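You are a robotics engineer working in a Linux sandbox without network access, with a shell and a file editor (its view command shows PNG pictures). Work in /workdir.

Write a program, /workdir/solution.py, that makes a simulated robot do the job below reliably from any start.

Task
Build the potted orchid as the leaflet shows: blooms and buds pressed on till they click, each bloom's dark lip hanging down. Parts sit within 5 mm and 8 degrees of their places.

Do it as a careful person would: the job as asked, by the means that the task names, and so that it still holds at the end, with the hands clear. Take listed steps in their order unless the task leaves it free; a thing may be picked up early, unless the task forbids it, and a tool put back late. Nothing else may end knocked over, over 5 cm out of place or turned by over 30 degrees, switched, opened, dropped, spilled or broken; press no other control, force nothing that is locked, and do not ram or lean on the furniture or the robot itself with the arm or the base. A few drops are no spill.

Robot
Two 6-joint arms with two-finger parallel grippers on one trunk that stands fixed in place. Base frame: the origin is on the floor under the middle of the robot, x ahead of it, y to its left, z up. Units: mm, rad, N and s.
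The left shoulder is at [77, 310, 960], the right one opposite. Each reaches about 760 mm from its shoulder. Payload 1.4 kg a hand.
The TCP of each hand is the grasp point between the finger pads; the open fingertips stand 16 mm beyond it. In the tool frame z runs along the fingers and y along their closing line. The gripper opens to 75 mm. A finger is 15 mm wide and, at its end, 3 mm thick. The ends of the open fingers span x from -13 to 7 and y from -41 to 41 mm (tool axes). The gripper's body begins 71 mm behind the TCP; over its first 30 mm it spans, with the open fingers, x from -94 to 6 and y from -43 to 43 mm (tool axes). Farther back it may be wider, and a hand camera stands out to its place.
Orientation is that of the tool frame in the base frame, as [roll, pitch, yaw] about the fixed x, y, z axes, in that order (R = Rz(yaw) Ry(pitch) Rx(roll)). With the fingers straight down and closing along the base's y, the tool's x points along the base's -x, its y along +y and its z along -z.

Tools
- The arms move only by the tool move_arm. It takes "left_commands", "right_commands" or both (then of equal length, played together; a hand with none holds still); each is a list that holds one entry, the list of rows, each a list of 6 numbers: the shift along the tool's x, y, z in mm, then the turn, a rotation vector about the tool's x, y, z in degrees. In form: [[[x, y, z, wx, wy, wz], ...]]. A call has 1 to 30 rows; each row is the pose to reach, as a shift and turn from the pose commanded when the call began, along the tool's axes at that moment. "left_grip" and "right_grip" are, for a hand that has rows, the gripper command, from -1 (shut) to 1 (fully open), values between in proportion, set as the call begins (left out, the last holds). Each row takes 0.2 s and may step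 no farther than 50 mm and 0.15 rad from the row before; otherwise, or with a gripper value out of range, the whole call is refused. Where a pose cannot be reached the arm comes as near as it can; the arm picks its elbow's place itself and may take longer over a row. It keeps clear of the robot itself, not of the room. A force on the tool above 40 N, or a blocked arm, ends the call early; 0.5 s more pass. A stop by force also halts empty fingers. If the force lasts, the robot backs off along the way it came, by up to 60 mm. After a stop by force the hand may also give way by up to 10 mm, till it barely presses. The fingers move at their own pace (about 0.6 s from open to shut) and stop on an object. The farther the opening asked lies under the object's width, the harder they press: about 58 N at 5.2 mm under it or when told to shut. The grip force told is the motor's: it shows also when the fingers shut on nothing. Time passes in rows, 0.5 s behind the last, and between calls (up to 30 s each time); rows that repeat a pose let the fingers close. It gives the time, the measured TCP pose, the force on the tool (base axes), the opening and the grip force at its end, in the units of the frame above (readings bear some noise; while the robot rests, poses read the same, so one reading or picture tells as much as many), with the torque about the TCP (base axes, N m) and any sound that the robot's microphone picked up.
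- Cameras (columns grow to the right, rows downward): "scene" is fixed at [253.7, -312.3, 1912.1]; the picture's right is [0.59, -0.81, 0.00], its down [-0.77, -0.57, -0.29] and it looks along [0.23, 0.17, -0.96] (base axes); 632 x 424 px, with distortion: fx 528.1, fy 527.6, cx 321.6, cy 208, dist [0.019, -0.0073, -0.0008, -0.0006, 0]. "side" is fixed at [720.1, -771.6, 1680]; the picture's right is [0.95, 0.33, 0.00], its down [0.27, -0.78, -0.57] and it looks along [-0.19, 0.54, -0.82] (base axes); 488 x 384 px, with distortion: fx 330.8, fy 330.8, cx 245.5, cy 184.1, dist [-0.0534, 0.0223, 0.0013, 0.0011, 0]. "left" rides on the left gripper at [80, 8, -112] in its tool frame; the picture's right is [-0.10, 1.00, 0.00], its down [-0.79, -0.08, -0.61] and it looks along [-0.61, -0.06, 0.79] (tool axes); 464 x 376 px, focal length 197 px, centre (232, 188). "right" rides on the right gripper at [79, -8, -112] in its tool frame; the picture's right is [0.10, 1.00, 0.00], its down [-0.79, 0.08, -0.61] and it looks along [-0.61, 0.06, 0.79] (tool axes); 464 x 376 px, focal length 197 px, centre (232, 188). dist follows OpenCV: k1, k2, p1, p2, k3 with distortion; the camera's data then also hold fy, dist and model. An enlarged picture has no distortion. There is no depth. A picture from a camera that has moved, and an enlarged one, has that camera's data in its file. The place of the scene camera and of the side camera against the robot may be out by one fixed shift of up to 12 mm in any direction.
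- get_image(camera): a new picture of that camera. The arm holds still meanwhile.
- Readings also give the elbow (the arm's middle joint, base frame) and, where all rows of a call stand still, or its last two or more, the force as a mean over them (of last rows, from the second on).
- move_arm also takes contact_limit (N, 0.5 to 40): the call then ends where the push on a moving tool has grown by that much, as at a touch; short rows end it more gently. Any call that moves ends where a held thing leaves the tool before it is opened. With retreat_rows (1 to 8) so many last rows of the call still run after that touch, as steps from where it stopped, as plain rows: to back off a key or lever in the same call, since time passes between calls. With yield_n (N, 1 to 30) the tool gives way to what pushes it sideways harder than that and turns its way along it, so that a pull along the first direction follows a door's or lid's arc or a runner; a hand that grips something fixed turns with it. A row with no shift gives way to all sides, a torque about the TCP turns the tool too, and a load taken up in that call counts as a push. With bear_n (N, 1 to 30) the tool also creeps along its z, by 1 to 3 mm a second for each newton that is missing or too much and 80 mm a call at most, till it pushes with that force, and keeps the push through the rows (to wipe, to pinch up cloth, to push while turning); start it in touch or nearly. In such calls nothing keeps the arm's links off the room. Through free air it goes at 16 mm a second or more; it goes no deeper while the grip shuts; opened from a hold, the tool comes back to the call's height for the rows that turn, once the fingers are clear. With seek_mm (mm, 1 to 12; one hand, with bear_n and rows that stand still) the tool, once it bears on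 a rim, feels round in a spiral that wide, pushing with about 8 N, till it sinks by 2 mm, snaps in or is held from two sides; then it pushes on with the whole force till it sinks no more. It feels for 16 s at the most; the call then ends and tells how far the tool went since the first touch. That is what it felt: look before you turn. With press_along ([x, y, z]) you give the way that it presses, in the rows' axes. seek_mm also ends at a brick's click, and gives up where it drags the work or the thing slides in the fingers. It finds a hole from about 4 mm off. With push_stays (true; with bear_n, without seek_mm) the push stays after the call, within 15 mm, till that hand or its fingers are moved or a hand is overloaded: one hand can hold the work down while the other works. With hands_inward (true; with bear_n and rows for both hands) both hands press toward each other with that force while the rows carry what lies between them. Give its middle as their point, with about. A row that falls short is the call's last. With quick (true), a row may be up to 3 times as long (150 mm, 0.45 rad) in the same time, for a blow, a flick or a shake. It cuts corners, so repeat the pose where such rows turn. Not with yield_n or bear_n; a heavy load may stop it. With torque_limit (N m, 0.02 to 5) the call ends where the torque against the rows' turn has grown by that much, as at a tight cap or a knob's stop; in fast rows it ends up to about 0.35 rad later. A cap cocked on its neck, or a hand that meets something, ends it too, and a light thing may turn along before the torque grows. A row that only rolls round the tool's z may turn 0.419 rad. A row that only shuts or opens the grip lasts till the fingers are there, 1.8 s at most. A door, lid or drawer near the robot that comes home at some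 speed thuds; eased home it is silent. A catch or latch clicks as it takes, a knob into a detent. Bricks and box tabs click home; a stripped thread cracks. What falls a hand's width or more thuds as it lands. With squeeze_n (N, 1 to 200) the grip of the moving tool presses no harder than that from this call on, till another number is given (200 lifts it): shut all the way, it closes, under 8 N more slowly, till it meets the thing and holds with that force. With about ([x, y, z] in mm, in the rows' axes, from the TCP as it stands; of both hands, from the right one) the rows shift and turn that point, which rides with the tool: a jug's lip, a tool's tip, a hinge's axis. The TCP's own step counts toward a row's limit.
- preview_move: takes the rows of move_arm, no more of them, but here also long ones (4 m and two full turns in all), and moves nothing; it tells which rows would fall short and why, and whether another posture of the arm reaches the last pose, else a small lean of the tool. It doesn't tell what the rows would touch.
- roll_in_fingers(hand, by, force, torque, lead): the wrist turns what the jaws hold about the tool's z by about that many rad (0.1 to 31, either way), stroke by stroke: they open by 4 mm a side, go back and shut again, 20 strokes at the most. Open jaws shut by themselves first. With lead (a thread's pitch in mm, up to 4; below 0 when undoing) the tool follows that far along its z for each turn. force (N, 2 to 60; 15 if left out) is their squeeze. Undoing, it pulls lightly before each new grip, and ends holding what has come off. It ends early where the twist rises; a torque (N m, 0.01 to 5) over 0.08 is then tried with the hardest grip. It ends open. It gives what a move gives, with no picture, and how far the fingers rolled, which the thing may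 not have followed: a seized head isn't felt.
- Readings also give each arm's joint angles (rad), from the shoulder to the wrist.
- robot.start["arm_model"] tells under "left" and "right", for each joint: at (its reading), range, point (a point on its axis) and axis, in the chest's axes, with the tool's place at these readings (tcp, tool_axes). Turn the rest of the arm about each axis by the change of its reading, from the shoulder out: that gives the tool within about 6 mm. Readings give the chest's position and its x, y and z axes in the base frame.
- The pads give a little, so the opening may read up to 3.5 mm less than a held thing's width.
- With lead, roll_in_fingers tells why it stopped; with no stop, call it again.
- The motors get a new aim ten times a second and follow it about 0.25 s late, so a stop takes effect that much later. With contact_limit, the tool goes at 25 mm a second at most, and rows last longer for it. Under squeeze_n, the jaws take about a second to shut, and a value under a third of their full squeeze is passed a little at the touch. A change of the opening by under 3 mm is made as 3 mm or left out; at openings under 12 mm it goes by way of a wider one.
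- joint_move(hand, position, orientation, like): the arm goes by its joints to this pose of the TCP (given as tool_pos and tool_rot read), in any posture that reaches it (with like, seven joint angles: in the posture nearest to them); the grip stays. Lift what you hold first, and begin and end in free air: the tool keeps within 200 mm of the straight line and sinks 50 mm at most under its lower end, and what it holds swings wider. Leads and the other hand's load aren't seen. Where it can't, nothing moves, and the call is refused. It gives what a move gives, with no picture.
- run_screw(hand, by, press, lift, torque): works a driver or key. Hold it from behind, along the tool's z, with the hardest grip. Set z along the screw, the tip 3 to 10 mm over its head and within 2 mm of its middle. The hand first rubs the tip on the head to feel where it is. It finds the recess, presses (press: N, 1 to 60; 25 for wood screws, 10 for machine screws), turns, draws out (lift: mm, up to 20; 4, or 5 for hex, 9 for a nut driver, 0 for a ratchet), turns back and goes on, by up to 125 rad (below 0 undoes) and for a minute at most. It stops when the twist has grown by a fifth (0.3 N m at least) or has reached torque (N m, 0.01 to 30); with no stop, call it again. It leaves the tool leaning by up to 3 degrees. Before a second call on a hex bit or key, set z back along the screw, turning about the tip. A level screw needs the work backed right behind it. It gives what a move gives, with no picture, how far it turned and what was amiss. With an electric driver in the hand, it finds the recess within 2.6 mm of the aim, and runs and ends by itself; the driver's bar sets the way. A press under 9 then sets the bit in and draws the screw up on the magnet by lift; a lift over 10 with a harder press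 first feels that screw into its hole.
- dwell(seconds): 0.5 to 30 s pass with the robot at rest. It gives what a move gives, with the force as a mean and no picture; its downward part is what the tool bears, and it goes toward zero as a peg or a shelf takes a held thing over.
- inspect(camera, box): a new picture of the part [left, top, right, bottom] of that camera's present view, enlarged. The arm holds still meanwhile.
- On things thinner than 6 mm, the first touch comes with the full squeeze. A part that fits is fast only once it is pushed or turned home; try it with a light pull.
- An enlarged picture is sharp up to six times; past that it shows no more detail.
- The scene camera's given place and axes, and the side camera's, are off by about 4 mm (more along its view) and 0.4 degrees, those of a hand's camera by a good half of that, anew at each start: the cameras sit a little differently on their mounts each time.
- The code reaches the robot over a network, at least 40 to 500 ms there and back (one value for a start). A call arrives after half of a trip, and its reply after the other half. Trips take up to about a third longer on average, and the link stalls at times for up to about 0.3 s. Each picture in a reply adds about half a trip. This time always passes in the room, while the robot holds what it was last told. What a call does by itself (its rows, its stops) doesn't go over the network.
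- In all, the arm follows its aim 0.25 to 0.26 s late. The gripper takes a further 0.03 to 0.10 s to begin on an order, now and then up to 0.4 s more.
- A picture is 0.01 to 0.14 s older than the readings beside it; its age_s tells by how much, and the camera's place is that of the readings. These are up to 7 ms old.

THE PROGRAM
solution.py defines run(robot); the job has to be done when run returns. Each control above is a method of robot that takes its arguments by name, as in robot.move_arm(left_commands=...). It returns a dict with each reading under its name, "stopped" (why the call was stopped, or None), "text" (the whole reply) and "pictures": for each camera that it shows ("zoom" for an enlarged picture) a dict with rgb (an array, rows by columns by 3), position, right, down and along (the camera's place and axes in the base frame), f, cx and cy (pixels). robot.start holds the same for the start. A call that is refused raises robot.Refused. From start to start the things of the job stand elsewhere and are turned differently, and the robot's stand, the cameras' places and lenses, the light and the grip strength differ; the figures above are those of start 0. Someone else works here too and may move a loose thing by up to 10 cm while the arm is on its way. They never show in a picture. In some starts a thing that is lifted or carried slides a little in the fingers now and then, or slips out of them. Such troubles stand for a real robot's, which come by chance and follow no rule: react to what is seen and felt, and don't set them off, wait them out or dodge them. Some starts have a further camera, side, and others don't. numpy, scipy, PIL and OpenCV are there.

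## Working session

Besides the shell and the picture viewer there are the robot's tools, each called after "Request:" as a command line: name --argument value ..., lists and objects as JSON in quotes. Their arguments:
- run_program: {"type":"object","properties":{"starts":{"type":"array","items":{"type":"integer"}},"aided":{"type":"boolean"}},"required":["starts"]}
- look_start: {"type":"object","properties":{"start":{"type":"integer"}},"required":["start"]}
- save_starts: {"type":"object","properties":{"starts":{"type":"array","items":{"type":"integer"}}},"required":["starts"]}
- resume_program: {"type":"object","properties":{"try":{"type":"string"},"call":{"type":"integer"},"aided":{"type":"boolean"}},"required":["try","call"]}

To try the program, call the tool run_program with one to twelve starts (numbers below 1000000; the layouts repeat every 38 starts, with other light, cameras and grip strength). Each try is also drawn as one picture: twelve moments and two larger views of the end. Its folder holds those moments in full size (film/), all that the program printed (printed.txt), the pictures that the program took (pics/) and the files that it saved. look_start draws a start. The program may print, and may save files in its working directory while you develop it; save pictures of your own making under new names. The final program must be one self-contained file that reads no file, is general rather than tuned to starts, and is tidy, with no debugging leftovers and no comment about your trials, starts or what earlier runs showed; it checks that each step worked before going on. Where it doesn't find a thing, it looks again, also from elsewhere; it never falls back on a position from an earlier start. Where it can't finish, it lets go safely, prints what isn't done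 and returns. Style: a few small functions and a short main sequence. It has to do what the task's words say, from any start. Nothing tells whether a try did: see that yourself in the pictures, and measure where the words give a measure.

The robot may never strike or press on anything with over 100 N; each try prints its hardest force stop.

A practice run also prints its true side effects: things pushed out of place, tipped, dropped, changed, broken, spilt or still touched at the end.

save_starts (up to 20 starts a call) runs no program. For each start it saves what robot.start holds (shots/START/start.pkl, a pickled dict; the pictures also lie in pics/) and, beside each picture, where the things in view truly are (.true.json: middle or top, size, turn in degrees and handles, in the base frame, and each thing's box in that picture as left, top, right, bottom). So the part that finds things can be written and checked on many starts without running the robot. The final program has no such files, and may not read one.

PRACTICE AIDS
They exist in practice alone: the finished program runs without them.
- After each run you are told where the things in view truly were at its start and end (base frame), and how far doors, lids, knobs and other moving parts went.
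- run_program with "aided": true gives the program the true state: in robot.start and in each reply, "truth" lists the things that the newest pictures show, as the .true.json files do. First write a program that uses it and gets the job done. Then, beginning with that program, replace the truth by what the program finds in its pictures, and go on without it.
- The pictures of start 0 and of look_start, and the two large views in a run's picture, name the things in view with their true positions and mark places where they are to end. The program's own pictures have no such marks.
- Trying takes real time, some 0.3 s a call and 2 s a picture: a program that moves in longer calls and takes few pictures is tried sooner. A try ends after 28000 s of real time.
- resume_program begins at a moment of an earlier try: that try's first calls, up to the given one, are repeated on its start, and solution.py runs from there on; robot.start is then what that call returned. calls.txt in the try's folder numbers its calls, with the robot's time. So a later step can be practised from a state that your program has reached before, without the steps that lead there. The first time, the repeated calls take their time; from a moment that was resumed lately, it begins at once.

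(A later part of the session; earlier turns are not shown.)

```bash
cd /workdir; cat dev/src/j_hand.py
```

```text
# ---------------------------------------------------------------- taking things and laying them down

EMPTY = 2.0  # mm of opening under which the fingers hold nothing
GRIP_FORCES = {"bloom": 20, "bud": 25, "long leaf": 35, "short leaf": 35, "tall spike": 45, "short spike": 45}


def come_in(arm, P):
    """Bring the fingers from their back-off to the tool pose P."""
    arm.approach(P @ shift(z=-20), -12 * P[:3, 2], 1.3, 10 * Z, 3)
    arm.enter(P, P[:3, 2])


def grasp(cell, arm, thing, k):
    """Shut the fingers on a thing with one of its grasps."""
    grasps = grasps_of(thing.kind)
    P = thing.T @ grasps.T[k]
    arm.grip(grasps.opening[k])
    cell.go(arm, arm.joints(P @ shift(z=-BACK_OFF)))
    come_in(arm, P)
    arm.tried.append((thing.kind, k))
    if gap(arm.T, P)[0] < 6:
        arm.grip(0, GRIP_FORCES[thing.kind])
    if arm.width < EMPTY or not -7 < arm.width - grasps.width[k] < 5:
        arm.grip(grasps.opening[k])
        arm.back_off(BACK_OFF)
        raise Trouble(f"the fingers missed a {thing.kind}")
    arm.take(thing)
    thing.local = shift(y=-apply(thing.local, apply(grasps.T[k], 9 * Z))[1]) @ thing.local


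def check_hold(cell, arm):
    """See how the thing lies in the hand, or that it is gone."""
    thing, local = arm.held, arm.held.local
    if arm.width < EMPTY:
        arm.let_go(20)
        cell.forget(thing)
        raise Trouble(f"a {thing.kind} isn't in the hand")
    views = close_views(cell, [arm], thing, apply(arm.T, 12 * Z), min(thing.model.radius + 18, 70))
    for pivot in 0, -70, 70, -140, 140:
        thing.local = pivoted(Y, pivot) @ local
        if locate(cell, [thing], views, 0.62 if pivot else SEEN):
            return
    thing.local = local


def comes_along(cell, arm, rack, foot):
    """Whether the rack has come up with a leaf that was lifted from a place in it."""
    views = [cell.photo(arm, foot, 110)]
    found = max((refine(cell.estimates([rack], views, [T]))[0] for T in (rack.T, shift(*LIFT) @ rack.T)), key=lambda e: e.share)
    return found.share > GLIMPSED and apply(found.T @ inv(rack.T), foot)[2] > foot[2] + 12


def lift(cell, arm):
    """Lift what a hand has grasped. A leaf that is wedged in the rack is lowered again and rocked free."""
    start, foot, t = arm.aim, arm.held.T[:3, 3], np.linspace(0, 1, 60)
    racks = [rack for rack in cell.all("rack") if "leaf" in arm.held.kind and ground([rack], foot[None])[0] > foot[2] + 8]
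    for degrees in 0, 3, 4.5, 6:
        if degrees:
            rocked = [shift(*foot + (12 + 16 * s) * Z) @ turn(X, degrees * np.sin(6 * np.pi * s)) @ turn(Y, degrees * np.sin(10 * np.pi * s)) for s in t]
            arm.follow(arm.joints(np.array(rocked) @ shift(*-foot - 12 * Z) @ start))
        arm.straight(shift(*LIFT) @ start, 5.0)
        if not any(comes_along(cell, arm, rack, foot) for rack in racks):
            return
        arm.straight(start)
    release(cell, arm)
    raise Trouble("a leaf is wedged in the rack")


def pick_up(cell, thing, goal, relayed=False):
    """Lift a thing with a grasp that suits a goal. Return the arm, or None if a close look shows that there is no such grasp."""
    kind, (cost, arm, k) = thing.kind, best_grasp(cell, thing, goal, relayed=relayed)
    if cost < np.inf:
        thing = examine(cell, arm, thing, thing.T @ grasps_of(kind).T[k])
        if not thing:
            raise Trouble(f"a {kind} isn't where it was")
        cost, arm, k = best_grasp(cell, thing, goal, [arm], relayed)
    if cost == np.inf:
        return None
    grasp(cell, arm, thing, k)
    lift(cell, arm)
    check_hold(cell, arm)
    return arm


def hand_over(cell, giver, goal):
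    """Pass the held thing to the other hand, which takes it so that it can go to a goal. Return that arm."""
    thing, taker, grasps = giver.held, cell.other(giver), grasps_of(giver.held.kind)
    T, k = find_meeting(cell, giver, goal)
    cell.go(giver, giver.joints(T))
    check_hold(cell, giver)
    cell.go(taker, taker.joints(thing.T @ grasps.T[k] @ shift(z=-BACK_OFF)))
    if not look(cell, [taker, giver], [thing], apply(thing.T @ grasps.T[k], 9 * Z), min(thing.model.radius + 18, 70)):
        raise Trouble(f"the {taker.side} camera doesn't see the {thing.kind} in the other hand")
    grasp(cell, taker, thing, k)
    giver.let_go(giver.width + 15, taker)
    giver.back_off(BACK_OFF)
    check_hold(cell, taker)
    return taker


def release(cell, arm, base=None):
    """Open as far as there is room, and draw back."""
    openings = np.maximum(arm.width + np.array([20, 16, 11]), 14)
    room = cell.space().clearance(carry(np.tile(arm.T, (3, 1, 1)), hand_balls(openings)), 2, False)
    arm.let_go(openings[room.argmax()], base)
    arm.back_off(BACK_OFF)


def lay_down(cell, arm, T):
    """Lay the held thing down at a pose, or as near above it as the hand can go."""
    cell.go(arm, arm.joints(shift(*LIFT) @ T @ inv(arm.held.local)))
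    check_hold(cell, arm)
    P = T @ inv(arm.held.local)
    balls = carry(P[None], hand_balls(arm.width + 12))[0]
    sunk = (ground(cell.things, balls[:, :3]) + balls[:, 3] - balls[:, 2]).max()
    arm.enter(shift(z=max(sunk, 0) + 0.5) @ P, -Z)
    release(cell, arm)


def rake(cell, thing):
    """Draw a thing that no hand reaches nearer with the tang of a long leaf, and see where it has got to."""
    hooks = hook_poses(cell, thing)
    arm = fetch(cell, "long leaf", Station(hooks, 50 * hooks[0, :3, 0], cell.space()))
    start, end = longest_stroke(cell, arm, hooks)
    cell.go(arm, arm.joints(shift(*LIFT) @ start @ inv(arm.held.local)))
    check_hold(cell, arm)
    for T in shift(*LIFT) @ start, start, end, shift(*LIFT) @ end @ shift(-5):
        arm.straight(T @ inv(arm.held.local), 3.0)
    thing.T = end @ inv(start) @ thing.T
    lay_down(cell, arm, find_spare_place(cell, arm))
    search(cell)


def move_aside(cell, thing, stopover):
    """Lay a thing down at a stopover. If none was found, look closely, and rake in what can't be grasped. Tell whether to go on."""
    if stopover is None:
        planned = best_grasp(cell, thing, None)[0] < np.inf
        thing = examine(cell, cell.nearer(thing.middle), thing)
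        if not thing or best_grasp(cell, thing, None)[0] < np.inf:
            return not (thing and planned)
        if thing.kind not in FLOWERS or not cell.loose("long leaf"):
            return False
        rake(cell, thing)
    elif arm := pick_up(cell, thing, stopover):
        lay_down(cell, arm, stopover.poses[0])
    return True


def fetch(cell, kind, goal):
    """Take a loose thing of a kind so that it can go to a goal, and return the arm."""
    for detours in range(5):
        thing, way = choose_way(cell, cell.loose(kind) or sweep(cell, kind), goal, DETOUR * (1 + 2 * detours))
        if way not in (DIRECT, RELAYED):
            if not move_aside(cell, thing, way):
                raise Trouble(f"no hand gets hold of a {kind}")
        elif arm := pick_up(cell, thing, goal, way is RELAYED):
            return hand_over(cell, arm, goal) if way is RELAYED else arm
    raise Trouble(f"no grasp takes a {kind} to its place")


# ---------------------------------------------------------------- moving the pot

FLAT = 40  # degrees of tilt from which a hand's camera is too low to see the soil between the fingers
POT_GRIPS = [(turn(Z, yaw) @ shift(max(tilt - 30, 0) / 5, 0, SOIL - np.interp(tilt, (35, 70), (5, 1))) @ turn(Y, 180 - tilt) @ shift(-1, 0, -15),
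              53.5 if yaw % 180 else 65.5, tilt)  # fingertips in two opposite slots, their opening and their tilt
             for yaw in range(0, 360, 90) for tilt in (-5, 5, 15, 25, 35, 45, 52, 58, 64, 70)]


def clear_away(cell, track=np.zeros((0, 3))):
    """Move aside what lies in the pot's track or would be out of reach beside it; without a track, beside the plant."""
    plant, last, stuck = finished_plant(cell.place if len(track) else cell.pot.T), {seat.kind: i for i, seat in enumerate(SEATS)}, []

    def hinders(thing):
        later = cell.space(without=[thing, cell.pot], more=plant[:1 if len(track) else last[thing.kind] + 1])
        return in_track(thing, track) or easiest(cell.arms, thing.kind, Station(thing.T, LIFT, later)) == np.inf

    for _ in range(14):
        thing = next(filter(hinders, sorted((t for t in cell.things if t.loose and t not in stuck), key=lambda t: t.middle[0])), None)
        if thing is None:
            break
        future = plant[:last[thing.kind] + 1]
        if not move_aside(cell, thing, find_stopover(cell, thing, seat_station(cell, SEATS[last[thing.kind]], future), track, future)[1]):
            stuck.append(thing)
    if any(t.loose and in_track(t, track) for t in cell.things):
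        raise Trouble("something stays in the pot's way")


def choose_pot_grip(cell, path):
    """The arm, grip and opening that take the pot farthest along a path, and that part of the path. A flat hand takes it a short way only."""
    space, options = cell.space(without=[cell.pot]), []
    for arm in cell.arms:
        for grip, opening, tilt in POT_GRIPS:
            poses = np.r_[[shift(z=30) @ cell.pot.T, cell.pot.T], path[:14] if tilt > FLAT else path] @ grip
            margin = np.where(space.room(arm, poses, opening) > 8, arm.kin.inverse(poses)[1], 0)
            n = np.r_[margin > 0.06, False].argmin()
            options.append((n + margin[:n].min(initial=1) - max(tilt - FLAT, 0) / 50, arm, grip, opening, path[:max(n - 2, 0)]))
    _, arm, grip, opening, stretch = max(options, key=lambda option: option[0])
    if not len(stretch):
        raise Trouble("no hand can move the pot")
    return arm, grip, opening, stretch


def sight_soil(cell, arm, anew=False):
    """Locate the pot, from where the camera is or from a place nearby that is above the soil."""
    soil = apply(cell.pot.T, SOIL * Z)
    if anew:
        qs, sights = cell.viewpoints(arm, soil, (15, 0, 120), cell.space())
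        cell.go(arm, qs[(travel(qs, arm.q) + 3000 * np.maximum(sights[:, 2] + 0.6, 0)).argmin()])
    if not look(cell, [arm], [cell.pot], soil, 70):
        raise Trouble("the pot isn't where it was")


def drag_pot(cell, path):
    """Hook the fingertips into two slots, and slide the pot along a path as far as that grip allows."""
    pot = cell.pot
    arm, grip, opening, path = choose_pot_grip(cell, path)
    flat = angle(grip[:3, 2], -Z) > FLAT
    cell.park(cell.other(arm))
    arm.grip(opening)
    cell.go(arm, arm.joints(shift(z=28) @ pot.T @ grip))
    if flat:
        sight_soil(cell, arm, True)
        cell.go(arm, arm.joints(shift(z=28) @ pot.T @ grip))
    for height in 14, 9:
        if not flat:
            sight_soil(cell, arm)
        arm.approach(shift(z=height) @ pot.T @ grip, 10 * Z, 0.8, 15 * Z, 3)
    try:
        arm.enter(shift(z=-4 * flat) @ pot.T @ grip, -Z)
        arm.grip(0, 40)
        if abs(arm.width - opening + 3.5) > 2.5:
            raise Trouble("the fingertips missed the pot's slots")
        held = inv(arm.T) @ pot.T
        arm.follow(arm.joints(shift(z=pot.T[2, 3] - TABLE + 2 - 6 * flat) @ path @ inv(held)))
        pot.T = upright(arm.T @ held, 7)
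        for _ in range(0 if flat else 5):
            sight_soil(cell, arm)
            held, behind = inv(arm.T) @ pot.T, twist(inv(pot.T) @ path[-1]) * [1, 1, 0, 0, 0, 1]
            if np.hypot(*behind[:2]) < 3 and abs(behind[5]) < 0.025:
                break
            arm.straight(pot.T @ untwist(0.9 * behind) @ inv(pot.T) @ arm.aim, 3.0)
            pot.T = upright(arm.T @ held, 7)
    finally:
        arm.straight(arm.T)
        arm.grip(opening)
        arm.straight(shift(z=35) @ arm.aim, 5.0)
    sight_soil(cell, arm, flat)


def place_pot(cell):
    """Bring the pot to where both hands can work on the whole plant."""
    if cell.place is None:
        cell.place = choose_pot_place(cell)
    track = pot_track(cell.pot.T, cell.place)
    shoved = [rack for rack in cell.all("rack") if (ground([rack], track) > TABLE).any()]
    ahead = [points[ground(shoved, points) == TABLE] for points in (rack.skin - SHOVE * X for rack in shoved)]
    clear_away(cell, np.concatenate([track, *ahead]))
    for _ in range(7):
        if np.less(gap(upright(cell.pot.T), cell.place), (7, 3)).all():
            break
        drag_pot(cell, pot_path(upright(cell.pot.T), cell.place))
    else:
        raise Trouble("the pot doesn't get to its place")
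    if shoved:
        search(cell)


# ---------------------------------------------------------------- putting parts in

def mouth(seat, base):
    """The frame at which a part first meets its seat; z is the way out."""
    return base.T @ shift(*seat.T[:3, 3] + seat.depth * Z)


def watch_seat(cell, arm, seat, elsewhere=False):
    M = mouth(seat, cell.one(seat.base))
    heights, slant = ([4, 22], 0.6) if seat.base == "pot" else ([-6, 7], 0.15)
    return watch(cell, arm, apply(M, box([-4, 4], [-4, 4], heights)), M[:3, 2], slant, elsewhere)


def bring_pot_along(pot, spike, before):
    """Put a change of a spike's pose in the pot down to the pot, as far as the play in its slot doesn't explain it."""
    T, root, yaw = spike.T, SPIKE_DEPTH * Y, np.degrees(np.arctan2(-spike.local[1, 2], -spike.local[0, 2]))
    turned = pot.T @ turn(Z, yaw - np.clip(yaw, -4.5, 4.5))
    pot.T = shift(*apply(T, root) - apply(turned @ before, root)) @ turned
    spike.T = T


def sight_seat(cell, arms, seat, thing):
    """Locate a part and what takes it; tell whether both are seen."""
    base = cell.one(seat.base)
    if base is cell.pot:
        return look(cell, arms, [base, thing], (mouth(seat, base)[:3, 3] + thing.T[:3, 3]) / 2 + 12 * Z, 75)
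    before = base.local
    seen = look(cell, arms, [base, thing], (mouth(seat, base)[:3, 3] + thing.middle) / 2, 48)
    bring_pot_along(cell.pot, base, before)
    return seen


def sight_held(cell, arms, seat):
    """Locate the held part and what takes it; the other camera moves if it has to."""
    for second_try in False, True:
        if (not second_try or watch_seat(cell, arms[-1], seat, True)) and sight_seat(cell, arms, seat, arms[0].held):
            return
    raise Trouble(f"the {seat.kind} isn't seen at its seat")


def choose_variant(cell, arm, seat, goal):
    """The way round in which the held part goes into its seat most easily, or None if it lies badly in the hand."""
    base, space, to_tool = cell.one(seat.base), cell.space(), inv(arm.held.local)
    poses = [base.T @ shift(z=height) @ seat.variants @ to_tool for height in (seat.slack, seat.depth + HOVER)]
    room = np.minimum(*[space.room(arm, T, arm.width + 11, enough=8) for T in poses])
    cost = np.minimum(strain(arm, poses[0]), 2) + np.minimum(goal.crowding(arm, goal.poses @ to_tool, np.full(len(room), arm.width + 10)), 4)
    merit = np.where(room > -3, room - 2 * cost - travel(arm.kin.inverse(poses[1])[0], arm.q) / 400, -np.inf)
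    return seat.variants[merit.argmax()] if room.max() > -3 else None


def nearest_variant(seat, thing, base):
    return min(seat.variants, key=lambda variant: gap(base.T @ variant, thing.T)[1])


def trial_pose(base, variant, misses):
    """A part's seated pose; after misses, one that is a little aside, each time another way."""
    return base.T @ shift(*turn(Z, 137 * misses)[:3, 0] * min(0.4 * misses, 1.6)) @ variant


def off_the_table(cell, arm, P, inside_by):
    """A tool pose, turned about the pads if the hand's camera would come down on the table: the deeper the held part is in, the farther."""
    poses = P @ np.array([pivoted(Y, degrees) for degrees in np.arange(0, 3 + 2.5 * max(inside_by, 0), 2)])
    room = Space(cell.table, [t for t in cell.things if t.kind in FIXTURES]).clearance(carry(poses, BODY_BALLS), 4)
    if room.max() < -3:
        raise Trouble(f"the {arm.held.kind} has turned too far in the hand")
    return poses[room.argmax()]


def work_in(cell, arms, seat, variant):
    """Work the held part into its seat by short pushes, looking after each. Where it catches, aim off against its drift."""
    arm, thing, base, firm = arms[0], arms[0].held, cell.one(seat.base), seat.base == "pot"
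    last, stuck, pushes, misses, hindered, hover, drift = np.inf, 0, 0, 0, 0, 5 if firm else 2, np.zeros(3)
    for _ in range(36):
        across, along, degrees = seat.offset(thing, base)
        stuck, last, inside_by = stuck + 1 if along > last - 0.7 else 0, along, seat.depth - along
        way, goal, to_tool = base.T[:3, 2], trial_pose(base, variant, misses), inv(thing.local)
        aside = np.cross(way, np.cross(thing.T[:3, 3] - goal[:3, 3], way))
        astray = np.linalg.norm(aside)
        if along < seat.slack and across < (5 if firm else 3) and degrees < 4.5 + stuck or inside_by > 15 and stuck > 2:
            return
        if firm and inside_by > 5.5 and across < 5:
            goal, sunk = between(thing.T, goal, 5 / max(degrees, 5)), variant[2, :3] * inside_by / 2
            goal = shift(*apply(thing.T, sunk) - apply(goal, sunk) - way * min(along + 3, 14)) @ goal
            arm.wiggle(off_the_table(cell, arm, goal @ to_tool, inside_by), -way, 1.2, min(3.0 * stuck + 2, 12))
        elif pushes < (5 if firm and inside_by > 1.5 else 3) and inside_by > -4 - hover and astray < (3 if pushes else 1.5 + 0.5 * firm) and degrees < 4 + pushes:
            step = 4.5 + (0 if firm else 1.5 * pushes) - min(inside_by, 0)
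            force = min(4.0 * pushes, 12) if firm and inside_by > -0.7 else 0
            goal = shift(*way * max(along - step, -1 - 2 * stuck) - drift * (inside_by < 1.5)) @ goal
            arm.wiggle(off_the_table(cell, arm, goal @ to_tool, inside_by), -way, 1.2 + 0.3 * pushes, force)
            pushes += 1
        else:
            if pushes and inside_by < 1.5 and astray > 2:
                drift = drift + aside * (0.7 if seat.kind in STEMS else 0.25)
            misses, pushes, last = misses + (pushes > 0), 0, np.inf
            if inside_by > -1:
                arm.relax()
                arm.straight(shift(*way * (inside_by + 12) + (0 if firm else aside / max(astray / 2, 1))) @ arm.aim, 2.5)
            else:
                goal = shift(*way * (seat.depth + hover)) @ trial_pose(base, variant, misses)
                hindered += arm.approach(goal @ to_tool, 10 * way, 0.7 + 0.6 * firm, thing.local[:3, 3], 3) > 3 + firm
        if hindered > 3 or misses > 6:
            break
        sight_held(cell, arms, seat)
    raise Trouble(f"the {seat.kind} doesn't go in")


def ease_off(cell, arms, seat, rest):
    """Let a spike that was pushed back come forward to its rest pose, with the held part still deep on its peg."""
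    arm, spike = arms[0], cell.one(seat.base)
    for _ in range(5):
        bent = (inv(spike.T @ seat.T) @ rest @ seat.T)[2, 3]
        if bent < 2 or seat.offset(arm.held, spike)[1] > 3.1:
            break
        arm.straight(shift(*spike.T[:3, 2] * np.clip(bent / 2, 1.5, 3)) @ arm.aim, 0.6)
        sight_held(cell, arms, seat)
    if (along := seat.offset(arm.held, spike)[1]) > 3.5:
        arm.straight(shift(*spike.T[:3, 2] * (2.5 - along)) @ arm.aim, 0.6)


def press_home(cell, arms, seat, rest):
    """Pinch the held part on with the other hand. Failing that, leave it so that the spike doesn't fling it off when it is let go."""
    thing = arms[0].held
    for effort in range(4):
        with contextlib.suppress(Trouble):
            pinch(cell, seat, thing, effort)
        if thing.clicked:
            return
        if not effort:
            ease_off(cell, arms, seat, rest)
    arms[0].slacken()


def bring(cell, seat):
    """Fetch a part and hold it before its seat. Return the arm."""
    goal = seat_station(cell, seat, cell.plant)
    arm = fetch(cell, seat.kind, goal)
    if choose_variant(cell, arm, seat, goal) is None:
        arm = hand_over(cell, arm, goal)
    variant = choose_variant(cell, arm, seat, goal)
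    if variant is None:
        raise Trouble(f"the {seat.kind} lies badly in the hand")
    cell.go(arm, arm.joints(cell.one(seat.base).T @ shift(z=seat.depth + HOVER) @ variant @ inv(arm.held.local)))
    return arm


def put_in(cell, arm, seat):
    """Work the part that a hand holds at its seat in while the other camera watches, press it home and let go. Return the arms that see it."""
    thing, base, helper = arm.held, cell.one(seat.base), cell.other(arm)
    arms, variant = [arm, helper], nearest_variant(seat, thing, base)
    try:
        if not watch_seat(cell, helper, seat):
            raise Trouble(f"the {helper.side} camera can't watch the {seat.kind} go in")
        sight_held(cell, arms, seat)
        rest = base.T
        work_in(cell, arms, seat, variant)
        if seat.base != "pot":
            press_home(cell, arms, seat, rest)
    except Trouble:
        arm.straight(shift(*base.T[:3, 2] * max(seat.depth + HOVER - seat.offset(thing, base)[1], 0)) @ arm.aim)
        raise
    arm.relax()
    release(cell, arm, base)
    thing.local[:2, 3] = seat.T[:2, 3]
    if thing.clicked:
        thing.local = variant.copy()
    cell.seated[seat] = thing
    return arms if base is cell.pot else [arm]


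def check_seat(cell, arms, seat):
    """How far a part is out of its seat (along, degrees), seen from where some cameras are or else from elsewhere; None if it isn't there."""
    thing = cell.seated[seat]
    nearest = min(cell.arms, key=lambda arm: np.linalg.norm(arm.eye[:3, 3] - thing.middle))
    for arm, elsewhere in (None, False), (nearest, False), (cell.other(nearest), False), (nearest, True):
        if (watch_seat(cell, arm, seat, elsewhere) if arm else arms) and sight_seat(cell, [arm] if arm else arms, seat, thing):
            across, along, degrees = seat.offset(thing, thing.parent)
            if across < 5 and along < seat.depth:
                return along, degrees
        thing.local = nearest_variant(seat, thing, thing.parent)
    return None


def regrip(cell, seat):
    """Take hold of a part that sits askew or short, and work it in again."""
    thing = cell.seated[seat]
    cost, arm, k = best_grasp(cell, thing, None)
    if cost == np.inf:
        raise Trouble(f"no hand gets at the {seat.kind} in its seat")
    grasp(cell, arm, thing, k)
    del cell.seated[seat]
    return put_in(cell, arm, seat)


def aim_pinch(cell, arm, seat, thing, P):
    """A tool pose at a peg, set right by a look. While the other hand holds the part, its own view of things is kept."""
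    spike, holder, known = cell.one(seat.base), thing.parent, [(part, part.local) for part in cell.things]
    on_spike = inv(spike.T) @ P
    thing.attach(spike)
    sight_seat(cell, [arm], seat, thing)
    P, thing.parent = spike.T @ on_spike, holder
    for part, local in known if holder is not spike else ():
        part.local = local
    return P


def pinch(cell, seat, thing, effort=0):
    """Squeeze a bloom or bud onto its peg, harder and harder till it clicks; the other hand may still hold it. Return the arm."""
    spike, opening, free = cell.one(seat.base), pinch_opening(seat.kind), [arm for arm in cell.arms if not arm.held]
    space = cell.space() if thing.parent is spike else cell.space(balls=thing.parent.balls(thing.parent.q)[0], berth=0)
    poses, cost = clear_pinches(cell.table, seat.kind, spike.T @ seat.T, [t for t in cell.plant if t is not thing], np.inf)
    cost, arm, k = cheapest(free, lambda arm: rank_pinches(arm, seat.kind, poses, cost + effort * cell.rng.random(len(cost)), space))
    if cost == np.inf:
        raise Trouble(f"no hand gets to pinch the {seat.kind}")
    arm.setbacks.append(arm.joints(poses[k]))
    arm.grip(opening)
    cell.go(arm, arm.joints(poses[k] @ shift(z=-BACK_OFF)))
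    start, arm.heard = arm.aim, ""
    try:
        come_in(arm, aim_pinch(cell, arm, seat, thing, poses[k]))
        for force in 34, 45, 58:
            if not thing.clicked:
                arm.grip(0, force)
                thing.clicked = "snap" in arm.heard
    finally:
        arm.grip(opening)
        arm.straight(start, 7.0)
    return [arm]
```

```bash
cd /workdir; cat dev/src/i_look.py dev/src/k_main.py
```

```text
# ---------------------------------------------------------------- looking closely

SURE, SEEN, GLIMPSED = 0.7, 0.42, 0.34  # shares of a thing's outline that a picture has to bear out; least before the dark soil
AGREED = 0.25  # the share under which one of two views shows that a thing was moved between them
STAND_OFF = 70.0
PIVOTS = (Y, -15), (Y, 15), (Y, -32), (Y, 32), (X, -20), (X, 20)  # ways in which a thing may have turned between the pads


def coarse(view, factor):
    small = copy.copy(view)
    size = (view.shape[1] // factor, view.shape[0] // factor)
    whole = np.s_[:size[1] * factor, :size[0] * factor]
    small.rgb = cv2.resize(view.rgb[whole], size, interpolation=cv2.INTER_AREA)
    small.depth = cv2.resize(view.depth[whole], size, interpolation=cv2.INTER_NEAREST)
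    small.f, small.centre, small.shape = view.f / factor, (view.centre + 0.5) / factor - 0.5, size[::-1]
    small.maps, small.blur = {}, 0.5
    return small


def refine(estimates):
    """Fit from coarse to fine."""
    sharp = [e.views for e in estimates]
    for e in estimates:
        e.views = [coarse(view, int(np.clip(round(view.scale(apply(e.T, e.model.middle)) / 1.6), 1, 6))) for view in e.views]
    fit(estimates, (10, 7, 4))
    moved = [view.camera for view in estimates[0].views]
    for e, views in zip(estimates, sharp):
        e.views = views
    return fit(estimates, (8, 5, 4, 3), moved)


def sighted_pose(cell, views, thing):
    """A thing's pose shifted to where some views show it together with all that sits on it."""
    axes = np.concatenate([view.camera[:3, :2].T for view in views])
    shifts = np.concatenate([sighted_shift(view, cell.shapes(thing)) for view in views])
    return shift(*np.linalg.solve(axes.T @ axes + 0.05 * np.eye(3), axes.T @ shifts)) @ thing.T


def other_guesses(cell, views, thing):
    """Poses worth trying for a thing that isn't quite where it was expected."""
    view = cell.masked(views[0], thing)
    T = slide(view, thing.model, thing.T, 25)
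    rolled = [T @ turn(Z, roll) for roll in range(30, 360, 30) if thing.kind == "bloom"]
    if isinstance(thing.parent, Arm):
        pivots = PIVOTS[:4] if "leaf" in thing.kind and len(views) > 1 else PIVOTS
        return [T] + rolled + [slide(view, thing.model, thing.parent.T @ pivoted(*pivot) @ thing.local, 18) for pivot in pivots]
    if thing.kind in STEMS and thing.parent:
        outward = np.sign(STEMS[thing.kind][-1, 0])
        swung = [thing.T @ turn(Y, outward * yaw) @ turn(X, -tilt) for yaw, tilt in ((3.5, 0), (-3.5, 0), (1, 2), (-1, -2), (4, 3))]
        return [T, sighted_pose(cell, views, thing)] + swung
    if not thing.loose:
        return [T, sighted_pose(cell, views, thing)] + rolled
    slid = apply(T, thing.model.middle)
    resting = guesses(view, [thing.kind], thing.middle, 30)[:4] if thing.kind not in STEMS else []
    return ([shift(*view.at_height(view.project(slid), thing.middle[2]) - slid) @ T]
            + [along_sight(view, kind, U, cell.things) for _, kind, U in resting])


def locate(cell, things, views, least=SEEN):
    """Set the poses of things, bases first, from some views; tell whether they show them. The pot may be hidden by what sits in it."""
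    found = refine(cell.estimates(things, views))
    if min(e.share for e in found) < SURE:
        starts = []
        for thing, first in zip(things, found):
            poses = other_guesses(cell, views, thing) if first.share < SURE else []
            others = [refine(cell.estimates([thing], views, [T]))[0] for T in poses]
            starts.append(max([first] + others, key=lambda e: e.share + 0.08 * (e is first)))
        if starts != found:
            found = refine(cell.estimates(things, views, [e.T for e in starts]))
    seen = [e for thing, e in zip(things, found) if e.share > (GLIMPSED if things[0].kind == "pot" and isinstance(thing.parent, Arm) else least)]
    for thing, e in zip(things, found):
        if any(e in (part, part.base) for part in seen):
            thing.T = e.T
    return all(e in seen or thing.kind == "pot" and len(things) > 1 for thing, e in zip(things, found))


def close_views(cell, arms, thing, point, radius):
    """Views that show things as the first arm has to reach them. A second camera tells how they lie to each other.

    As the arms don't quite agree, it takes its bearings from the first hand if that holds something, else from a thing.
    """
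    first = arms[0]
    marks = [(gripper_model(first.width), first.T), *cell.shapes(first.held)] if first.held else cell.shapes(thing)
    views = [cell.photo(arm, point, radius, () if arm is first else marks) for arm in arms]
    for view, doubt in zip(views, (0.2, 2)):
        view.doubt = view.doubt * doubt
    return views


def look(cell, arms, things, point, radius):
    return locate(cell, things, close_views(cell, arms, things[0], point, radius))


def patches(cell, view, kind):
    """A view without the known things that look like a kind, and points on the lines of sight to what is left of its colour."""
    view, colour = view.copy(), MODELS[kind].colours[0]
    for thing in cell.things:
        if thing.kind in ("bloom", "leaflet") or thing.kind in RESTS and kind != "bloom":
            view.hide(thing.model, thing.T, 4 * view.scale(thing.middle))
    return view, [point for area, point, _ in blobs(view, colour, cell.table)[:4] if area > SEARCH[colour][0] / 2]


def find_stray(cell, kind, views):
    """Add a thing that two views show where none is known, however it lies. Return it, if there is one."""
    (first, ones), (second, others) = (patches(cell, view, kind) for view in views)
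    eyes, radius = [view.camera[:3, 3] for view in views], MODELS[kind].radius
    for one, other in itertools.product(ones, others):
        rays = unit([one - eyes[0], eyes[1] - other])
        lengths, miss = np.linalg.lstsq(rays.T, eyes[1] - eyes[0], rcond=None)[:2]
        thing = Thing(kind, shift(*eyes[0] + lengths[0] * rays[0] - MODELS[kind].middle))
        if miss.sum() < (radius / 2 + 3) ** 2 and -radius / 2 < thing.middle[2] - TABLE < 250:
            poses = [T for view in (first, second) for _, _, T in guesses(view, [kind], thing.middle, radius / 2 + 5, ANY_WAY)[:6]]
            found = max((refine(cell.estimates([thing], views, [T]))[0] for T in poses), key=lambda e: e.share)
            thing.T, alike = found.T, [t for t in cell.things if t.model.colours == thing.model.colours]
            if found.share > 0.48 and found.worst > AGREED and all(np.linalg.norm(t.middle - thing.middle) > radius / 2 for t in alike):
                cell.things.append(thing)
                return thing
    return None


def locate_fixtures(cell, thing, views):
    """Set the poses of the boards, pads or rack that a thing lies beside, if some views of the thing show them."""
    for fixture in [t for t in cell.things if ground([t], thing.skin, 30).max() > ground([t], thing.middle[None], -10)[0]]:
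        prior = leeway(fixture.T, (4, 4, 2), (0.1, 0.1, 1), apply(inv(fixture.T), thing.middle))
        found, = refine([Estimate(fixture.model, fixture.T, prior, [cell.masked(view, fixture) for view in views])])
        if found.share > 0.5:
            fixture.T = settle(fixture.kind, found.T, cell.things)


def examine(cell, arm, thing, P=None):
    """Locate a loose thing from aside and then from short of the tool pose P, or from above. Return it as it is found, if it is there."""
    space, focus = cell.space(), apply(P, 9 * Z) if thing.kind in STEMS and P is not None else thing.middle
    for ahead in 110, 180, 260:
        qs, sights = cell.viewpoints(arm, focus, (15, 0, ahead), space)
        if len(qs) > 3:
            break
    if not len(qs):
        raise Trouble(f"the {arm.side} camera can't get near a {thing.kind}")
    k = (sights[:, 2] if P is None else travel(qs, arm.joints(P)) + 1000 * (sights[:, 2] > -0.6)).argmin()
    end, sight = qs[k], sights[k]
    for last in () if P is None else [P @ shift(-8, 0, -STAND_OFF)]:
        if space.room(arm, last[None], arm.width)[0] > 10 and past_robot((last @ arm.mount)[:3, 3], focus):
            end, sight = arm.joints(last), unit(focus - (last @ arm.mount)[:3, 3])
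    cost = 0.3 * travel(qs, arm.q) + travel(qs, end) + 3000 * np.maximum(sights @ sight - 0.83, 0) + 2000 * np.maximum(sights[:, 2] + 0.6, 0)
    views = []
    for q in qs[cost.argmin()], end:
        cell.go(arm, q)
        views.insert(0, cell.photo(arm, focus, min(thing.model.radius + 18, 85)))
    if not locate(cell, [thing], views):
        cell.forget(thing)
        cell.missed.append(thing)
        return find_stray(cell, thing.kind, views)
    found, = refine(cell.estimates([thing], views))
    if found.worst < AGREED:
        cell.forget(thing)
        return None
    thing.T = found.T
    if thing.kind in FLOWERS:
        locate_fixtures(cell, thing, views)
    return thing


def visible(eyes, points, balls):
    """The share of the points that each eye sees past the balls."""
    rays = eyes[:, None] - points
    offsets = balls[:, :3] - points[:, None]
    along = np.einsum("epk,pbk->epb", unit(rays), offsets)
    blocked = (along > 6) & (along < np.linalg.norm(rays, axis=2)[..., None]) & (np.sum(offsets ** 2, 2) - along ** 2 < (balls[:, 3] + 1) ** 2)
    return 1 - blocked.any(2).mean(1)


def watch(cell, arm, points, axis, slant, elsewhere=False):
    """Bring a camera to where it sees some points past the other hand, at about that cosine to an axis. Tell if it got there."""
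    worker, focus = cell.other(arm), points.mean(0)
    near = [t for t in cell.plant if np.linalg.norm(t.middle - focus) < t.model.radius + 80]
    balls = np.concatenate([worker.balls(worker.q)[0]] + [thing_balls(t.model, t.T, 2.5) for t in near])
    greens = np.concatenate([thing_balls(t.model, t.T, 3) for t in cell.plant if t.kind != "bloom"])
    moves = [0 * Z, -35 * axis, -30 * axis - BACK_OFF * worker.T[:3, 2]] if worker.held else [0 * Z]
    space, options = cell.space(balls=np.concatenate([worker.balls(worker.q, load=worker.load)[0] + [*move, 0] for move in moves]), berth=18), []
    for ahead in (90, 170, 280):
        qs, sights = cell.viewpoints(arm, focus, (15, 0, ahead), space, 20)
        steep, alike, same = (np.abs(sights @ unit(v)) for v in (axis, focus - worker.eye[:3, 3], focus - arm.eye[:3, 3]))
        askew = 1 - (unit(sights - np.outer(sights @ axis, axis)) @ worker.T[:3, 1]) ** 2
        moved = 2 * same ** 8 if elsewhere else travel(qs, arm.q) / 1500
        options += zip(ahead / 250 + 3 * (steep - slant) ** 2 + alike ** 4 + askew ** 2 * bool(worker.held) + moved, qs)
    options = sorted(options, key=lambda option: option[0])[:240]
    if not options:
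        return False
    cost, qs = (np.array(v) for v in zip(*options))
    eyes = (arm.kin.chain(qs)[0] @ arm.mount)[:, :3, 3]
    for weight, places, obstacles in (4, eyes, balls), (1.5, 3 * focus - 2 * eyes, greens):
        cost -= weight * np.concatenate([visible(part, points, obstacles) for part in np.array_split(places, len(eyes) // 20 + 1)])
    for q in qs[np.argsort(cost)[:12:5]]:
        with contextlib.suppress(Trouble):
            cell.go(arm, q, yields=False)
            return True
    return False


def search(cell):
    """Fold the arms back and find anew what lies on the table. What isn't seen is taken to lie where it was."""
    unseen = None
    for which in range(len(PARKS)):
        for arm in cell.arms:
            cell.park(arm, which)
        if unseen is None:
            unseen = [t for t in cell.things if t.loose or t.kind in ("pot", "rack") and not cell.seated]
            cell.things = [t for t in cell.things if t not in unseen]
        cell.survey()
        if all(len(cell.all(kind)) == n for kind, n in COUNTS.items() if not unseen or kind not in FIXTURES):
            break
    for thing in unseen:
        alike = cell.all(thing.kind)
        if len(alike) < COUNTS[thing.kind] and all(np.linalg.norm(t.middle - thing.middle) > 30 for t in alike):
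            cell.things.append(thing)


def look_down(cell, spot, shunned=Z):
    """A wide view of a spot on the table, from above but not along a shunned line of sight; None if no camera gets there."""
    arm = cell.nearer(spot)
    qs, sights = cell.viewpoints(arm, spot, (70, 0, 230), cell.space(), 30)
    if not len(qs):
        return None
    cost = sights[:, 2] + 5 * np.maximum(sights @ shunned - 0.87, 0) + travel(qs, arm.q) / 5000 + cell.rng.random(len(qs)) / 5
    cell.go(arm, qs[cost.argmin()])
    return cell.photo(arm, spot, 130)


def sweep(cell, kind):
    """Look over the table with the hands' cameras, from the pot outward, until loose things of a kind turn up."""
    if cell.fruitless.count(kind) > 2:
        raise Trouble(f"no {kind} has turned up")
    spots = box(cell.table[0, 0] + np.array([80, 250, 420]), np.linspace(cell.table[0, 1] + 90, cell.table[1, 1] - 90, 7), [TABLE])
    for view in filter(None, (look_down(cell, spot) for spot in spots[np.argsort(np.linalg.norm(spots - cell.pot.middle, axis=1))])):
        find_things(view.copy(), cell.things, cell.table)
        for point in patches(cell, view, kind)[1][:2]:
            if not cell.loose(kind) and (second := look_down(cell, point, unit(point - view.camera[:3, 3]))):
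                find_stray(cell, kind, [second, view])
        if cell.loose(kind):
            return cell.loose(kind)
    cell.fruitless.append(kind)
    raise Trouble(f"no {kind} is left on the table")


# ---------------------------------------------------------------- the job

def prepare(cell):
    for arm in cell.arms:
        arm.follow(paced([arm.q, PARKS[0]]))
    search(cell)


def askew(seat, along, degrees):
    return degrees > 7.5 or along > 3.5 and seat.base == "pot"


def build_step(cell, seat):
    """Put a part into its seat, and see to it till it is home and straight."""
    arms = [] if seat in cell.seated else put_in(cell, bring(cell, seat), seat)
    for effort in range(5):
        thing, offset = cell.seated[seat], check_seat(cell, arms, seat)
        if offset is None and not thing.clicked:
            cell.forget(thing)
            raise Trouble(f"the {seat.kind} isn't in its seat")
        if offset and askew(seat, *offset):
            arms = regrip(cell, seat)
        elif seat.base != "pot" and not thing.clicked and (effort < 2 or offset[0] > 1.2):
            arms = pinch(cell, seat, thing, effort)
        else:
            cell.done.add(seat)
            return
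    raise Trouble(f"the {seat.kind} doesn't sit right")


def build(cell):
    """Do the steps that are still open, in the leaflet's order. Of the long leaves, the one toward the table's middle comes first."""
    for seat in (SEATS[1::-1] if cell.pot.T[1, 3] > 0 else SEATS[:2]) + SEATS[2:]:
        if seat not in cell.done and any(part.kind == seat.base for part in cell.plant):
            attempt(cell, build_step, seat)


def review(cell):
    """Look at every part once more; one that has shifted since it was put in counts as not done."""
    for seat in [seat for seat in SEATS if seat in cell.done]:
        offset = check_seat(cell, [], seat)
        if offset and askew(seat, *offset):
            cell.done.remove(seat)


def free_hands(cell):
    """Fold back the empty arms, and lay down what the others hold."""
    for arm in sorted(cell.arms, key=lambda arm: arm.held is not None):
        with contextlib.suppress(Trouble):
            if arm.held:
                check_hold(cell, arm)
                lay_down(cell, arm, find_spare_place(cell, arm))
            cell.park(arm)
    if any(arm.held for arm in cell.arms):
        raise Trouble("a hand finds no way to lay down what it holds")


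def withdraw(cell):
    free_hands(cell)
    for arm in cell.arms:
        cell.park(arm)


def attempt(cell, step, *details, tries=8):
    """Do a step; if it goes wrong, see where things are now and start it afresh, another way. Tell whether it was done."""
    for arm in cell.arms:
        arm.setbacks, arm.tried = [], []
    for i in range(tries):
        try:
            if i or any(arm.held for arm in cell.arms):
                free_hands(cell)
                search(cell)
            step(cell, *details)
            return True
        except (Trouble, ValueError, cell.robot.Refused) as trouble:
            print(f"{step.__name__}: {trouble}")
            for arm in cell.arms:
                arm.setbacks.append(arm.q)
    return False


def run(robot):
    cell = Cell(robot)
    if attempt(cell, prepare) and attempt(cell, calibrate):
        attempt(cell, place_pot, tries=12)
        attempt(cell, clear_away, tries=3)
        build(cell)
        attempt(cell, review, tries=2)
        build(cell)
    attempt(cell, withdraw)
    undone = [f"{seat.kind} on the {seat.base}" for seat in SEATS if seat not in cell.done]
    print("Not done: " + ", ".join(undone) if undone else "The orchid is built.")
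```

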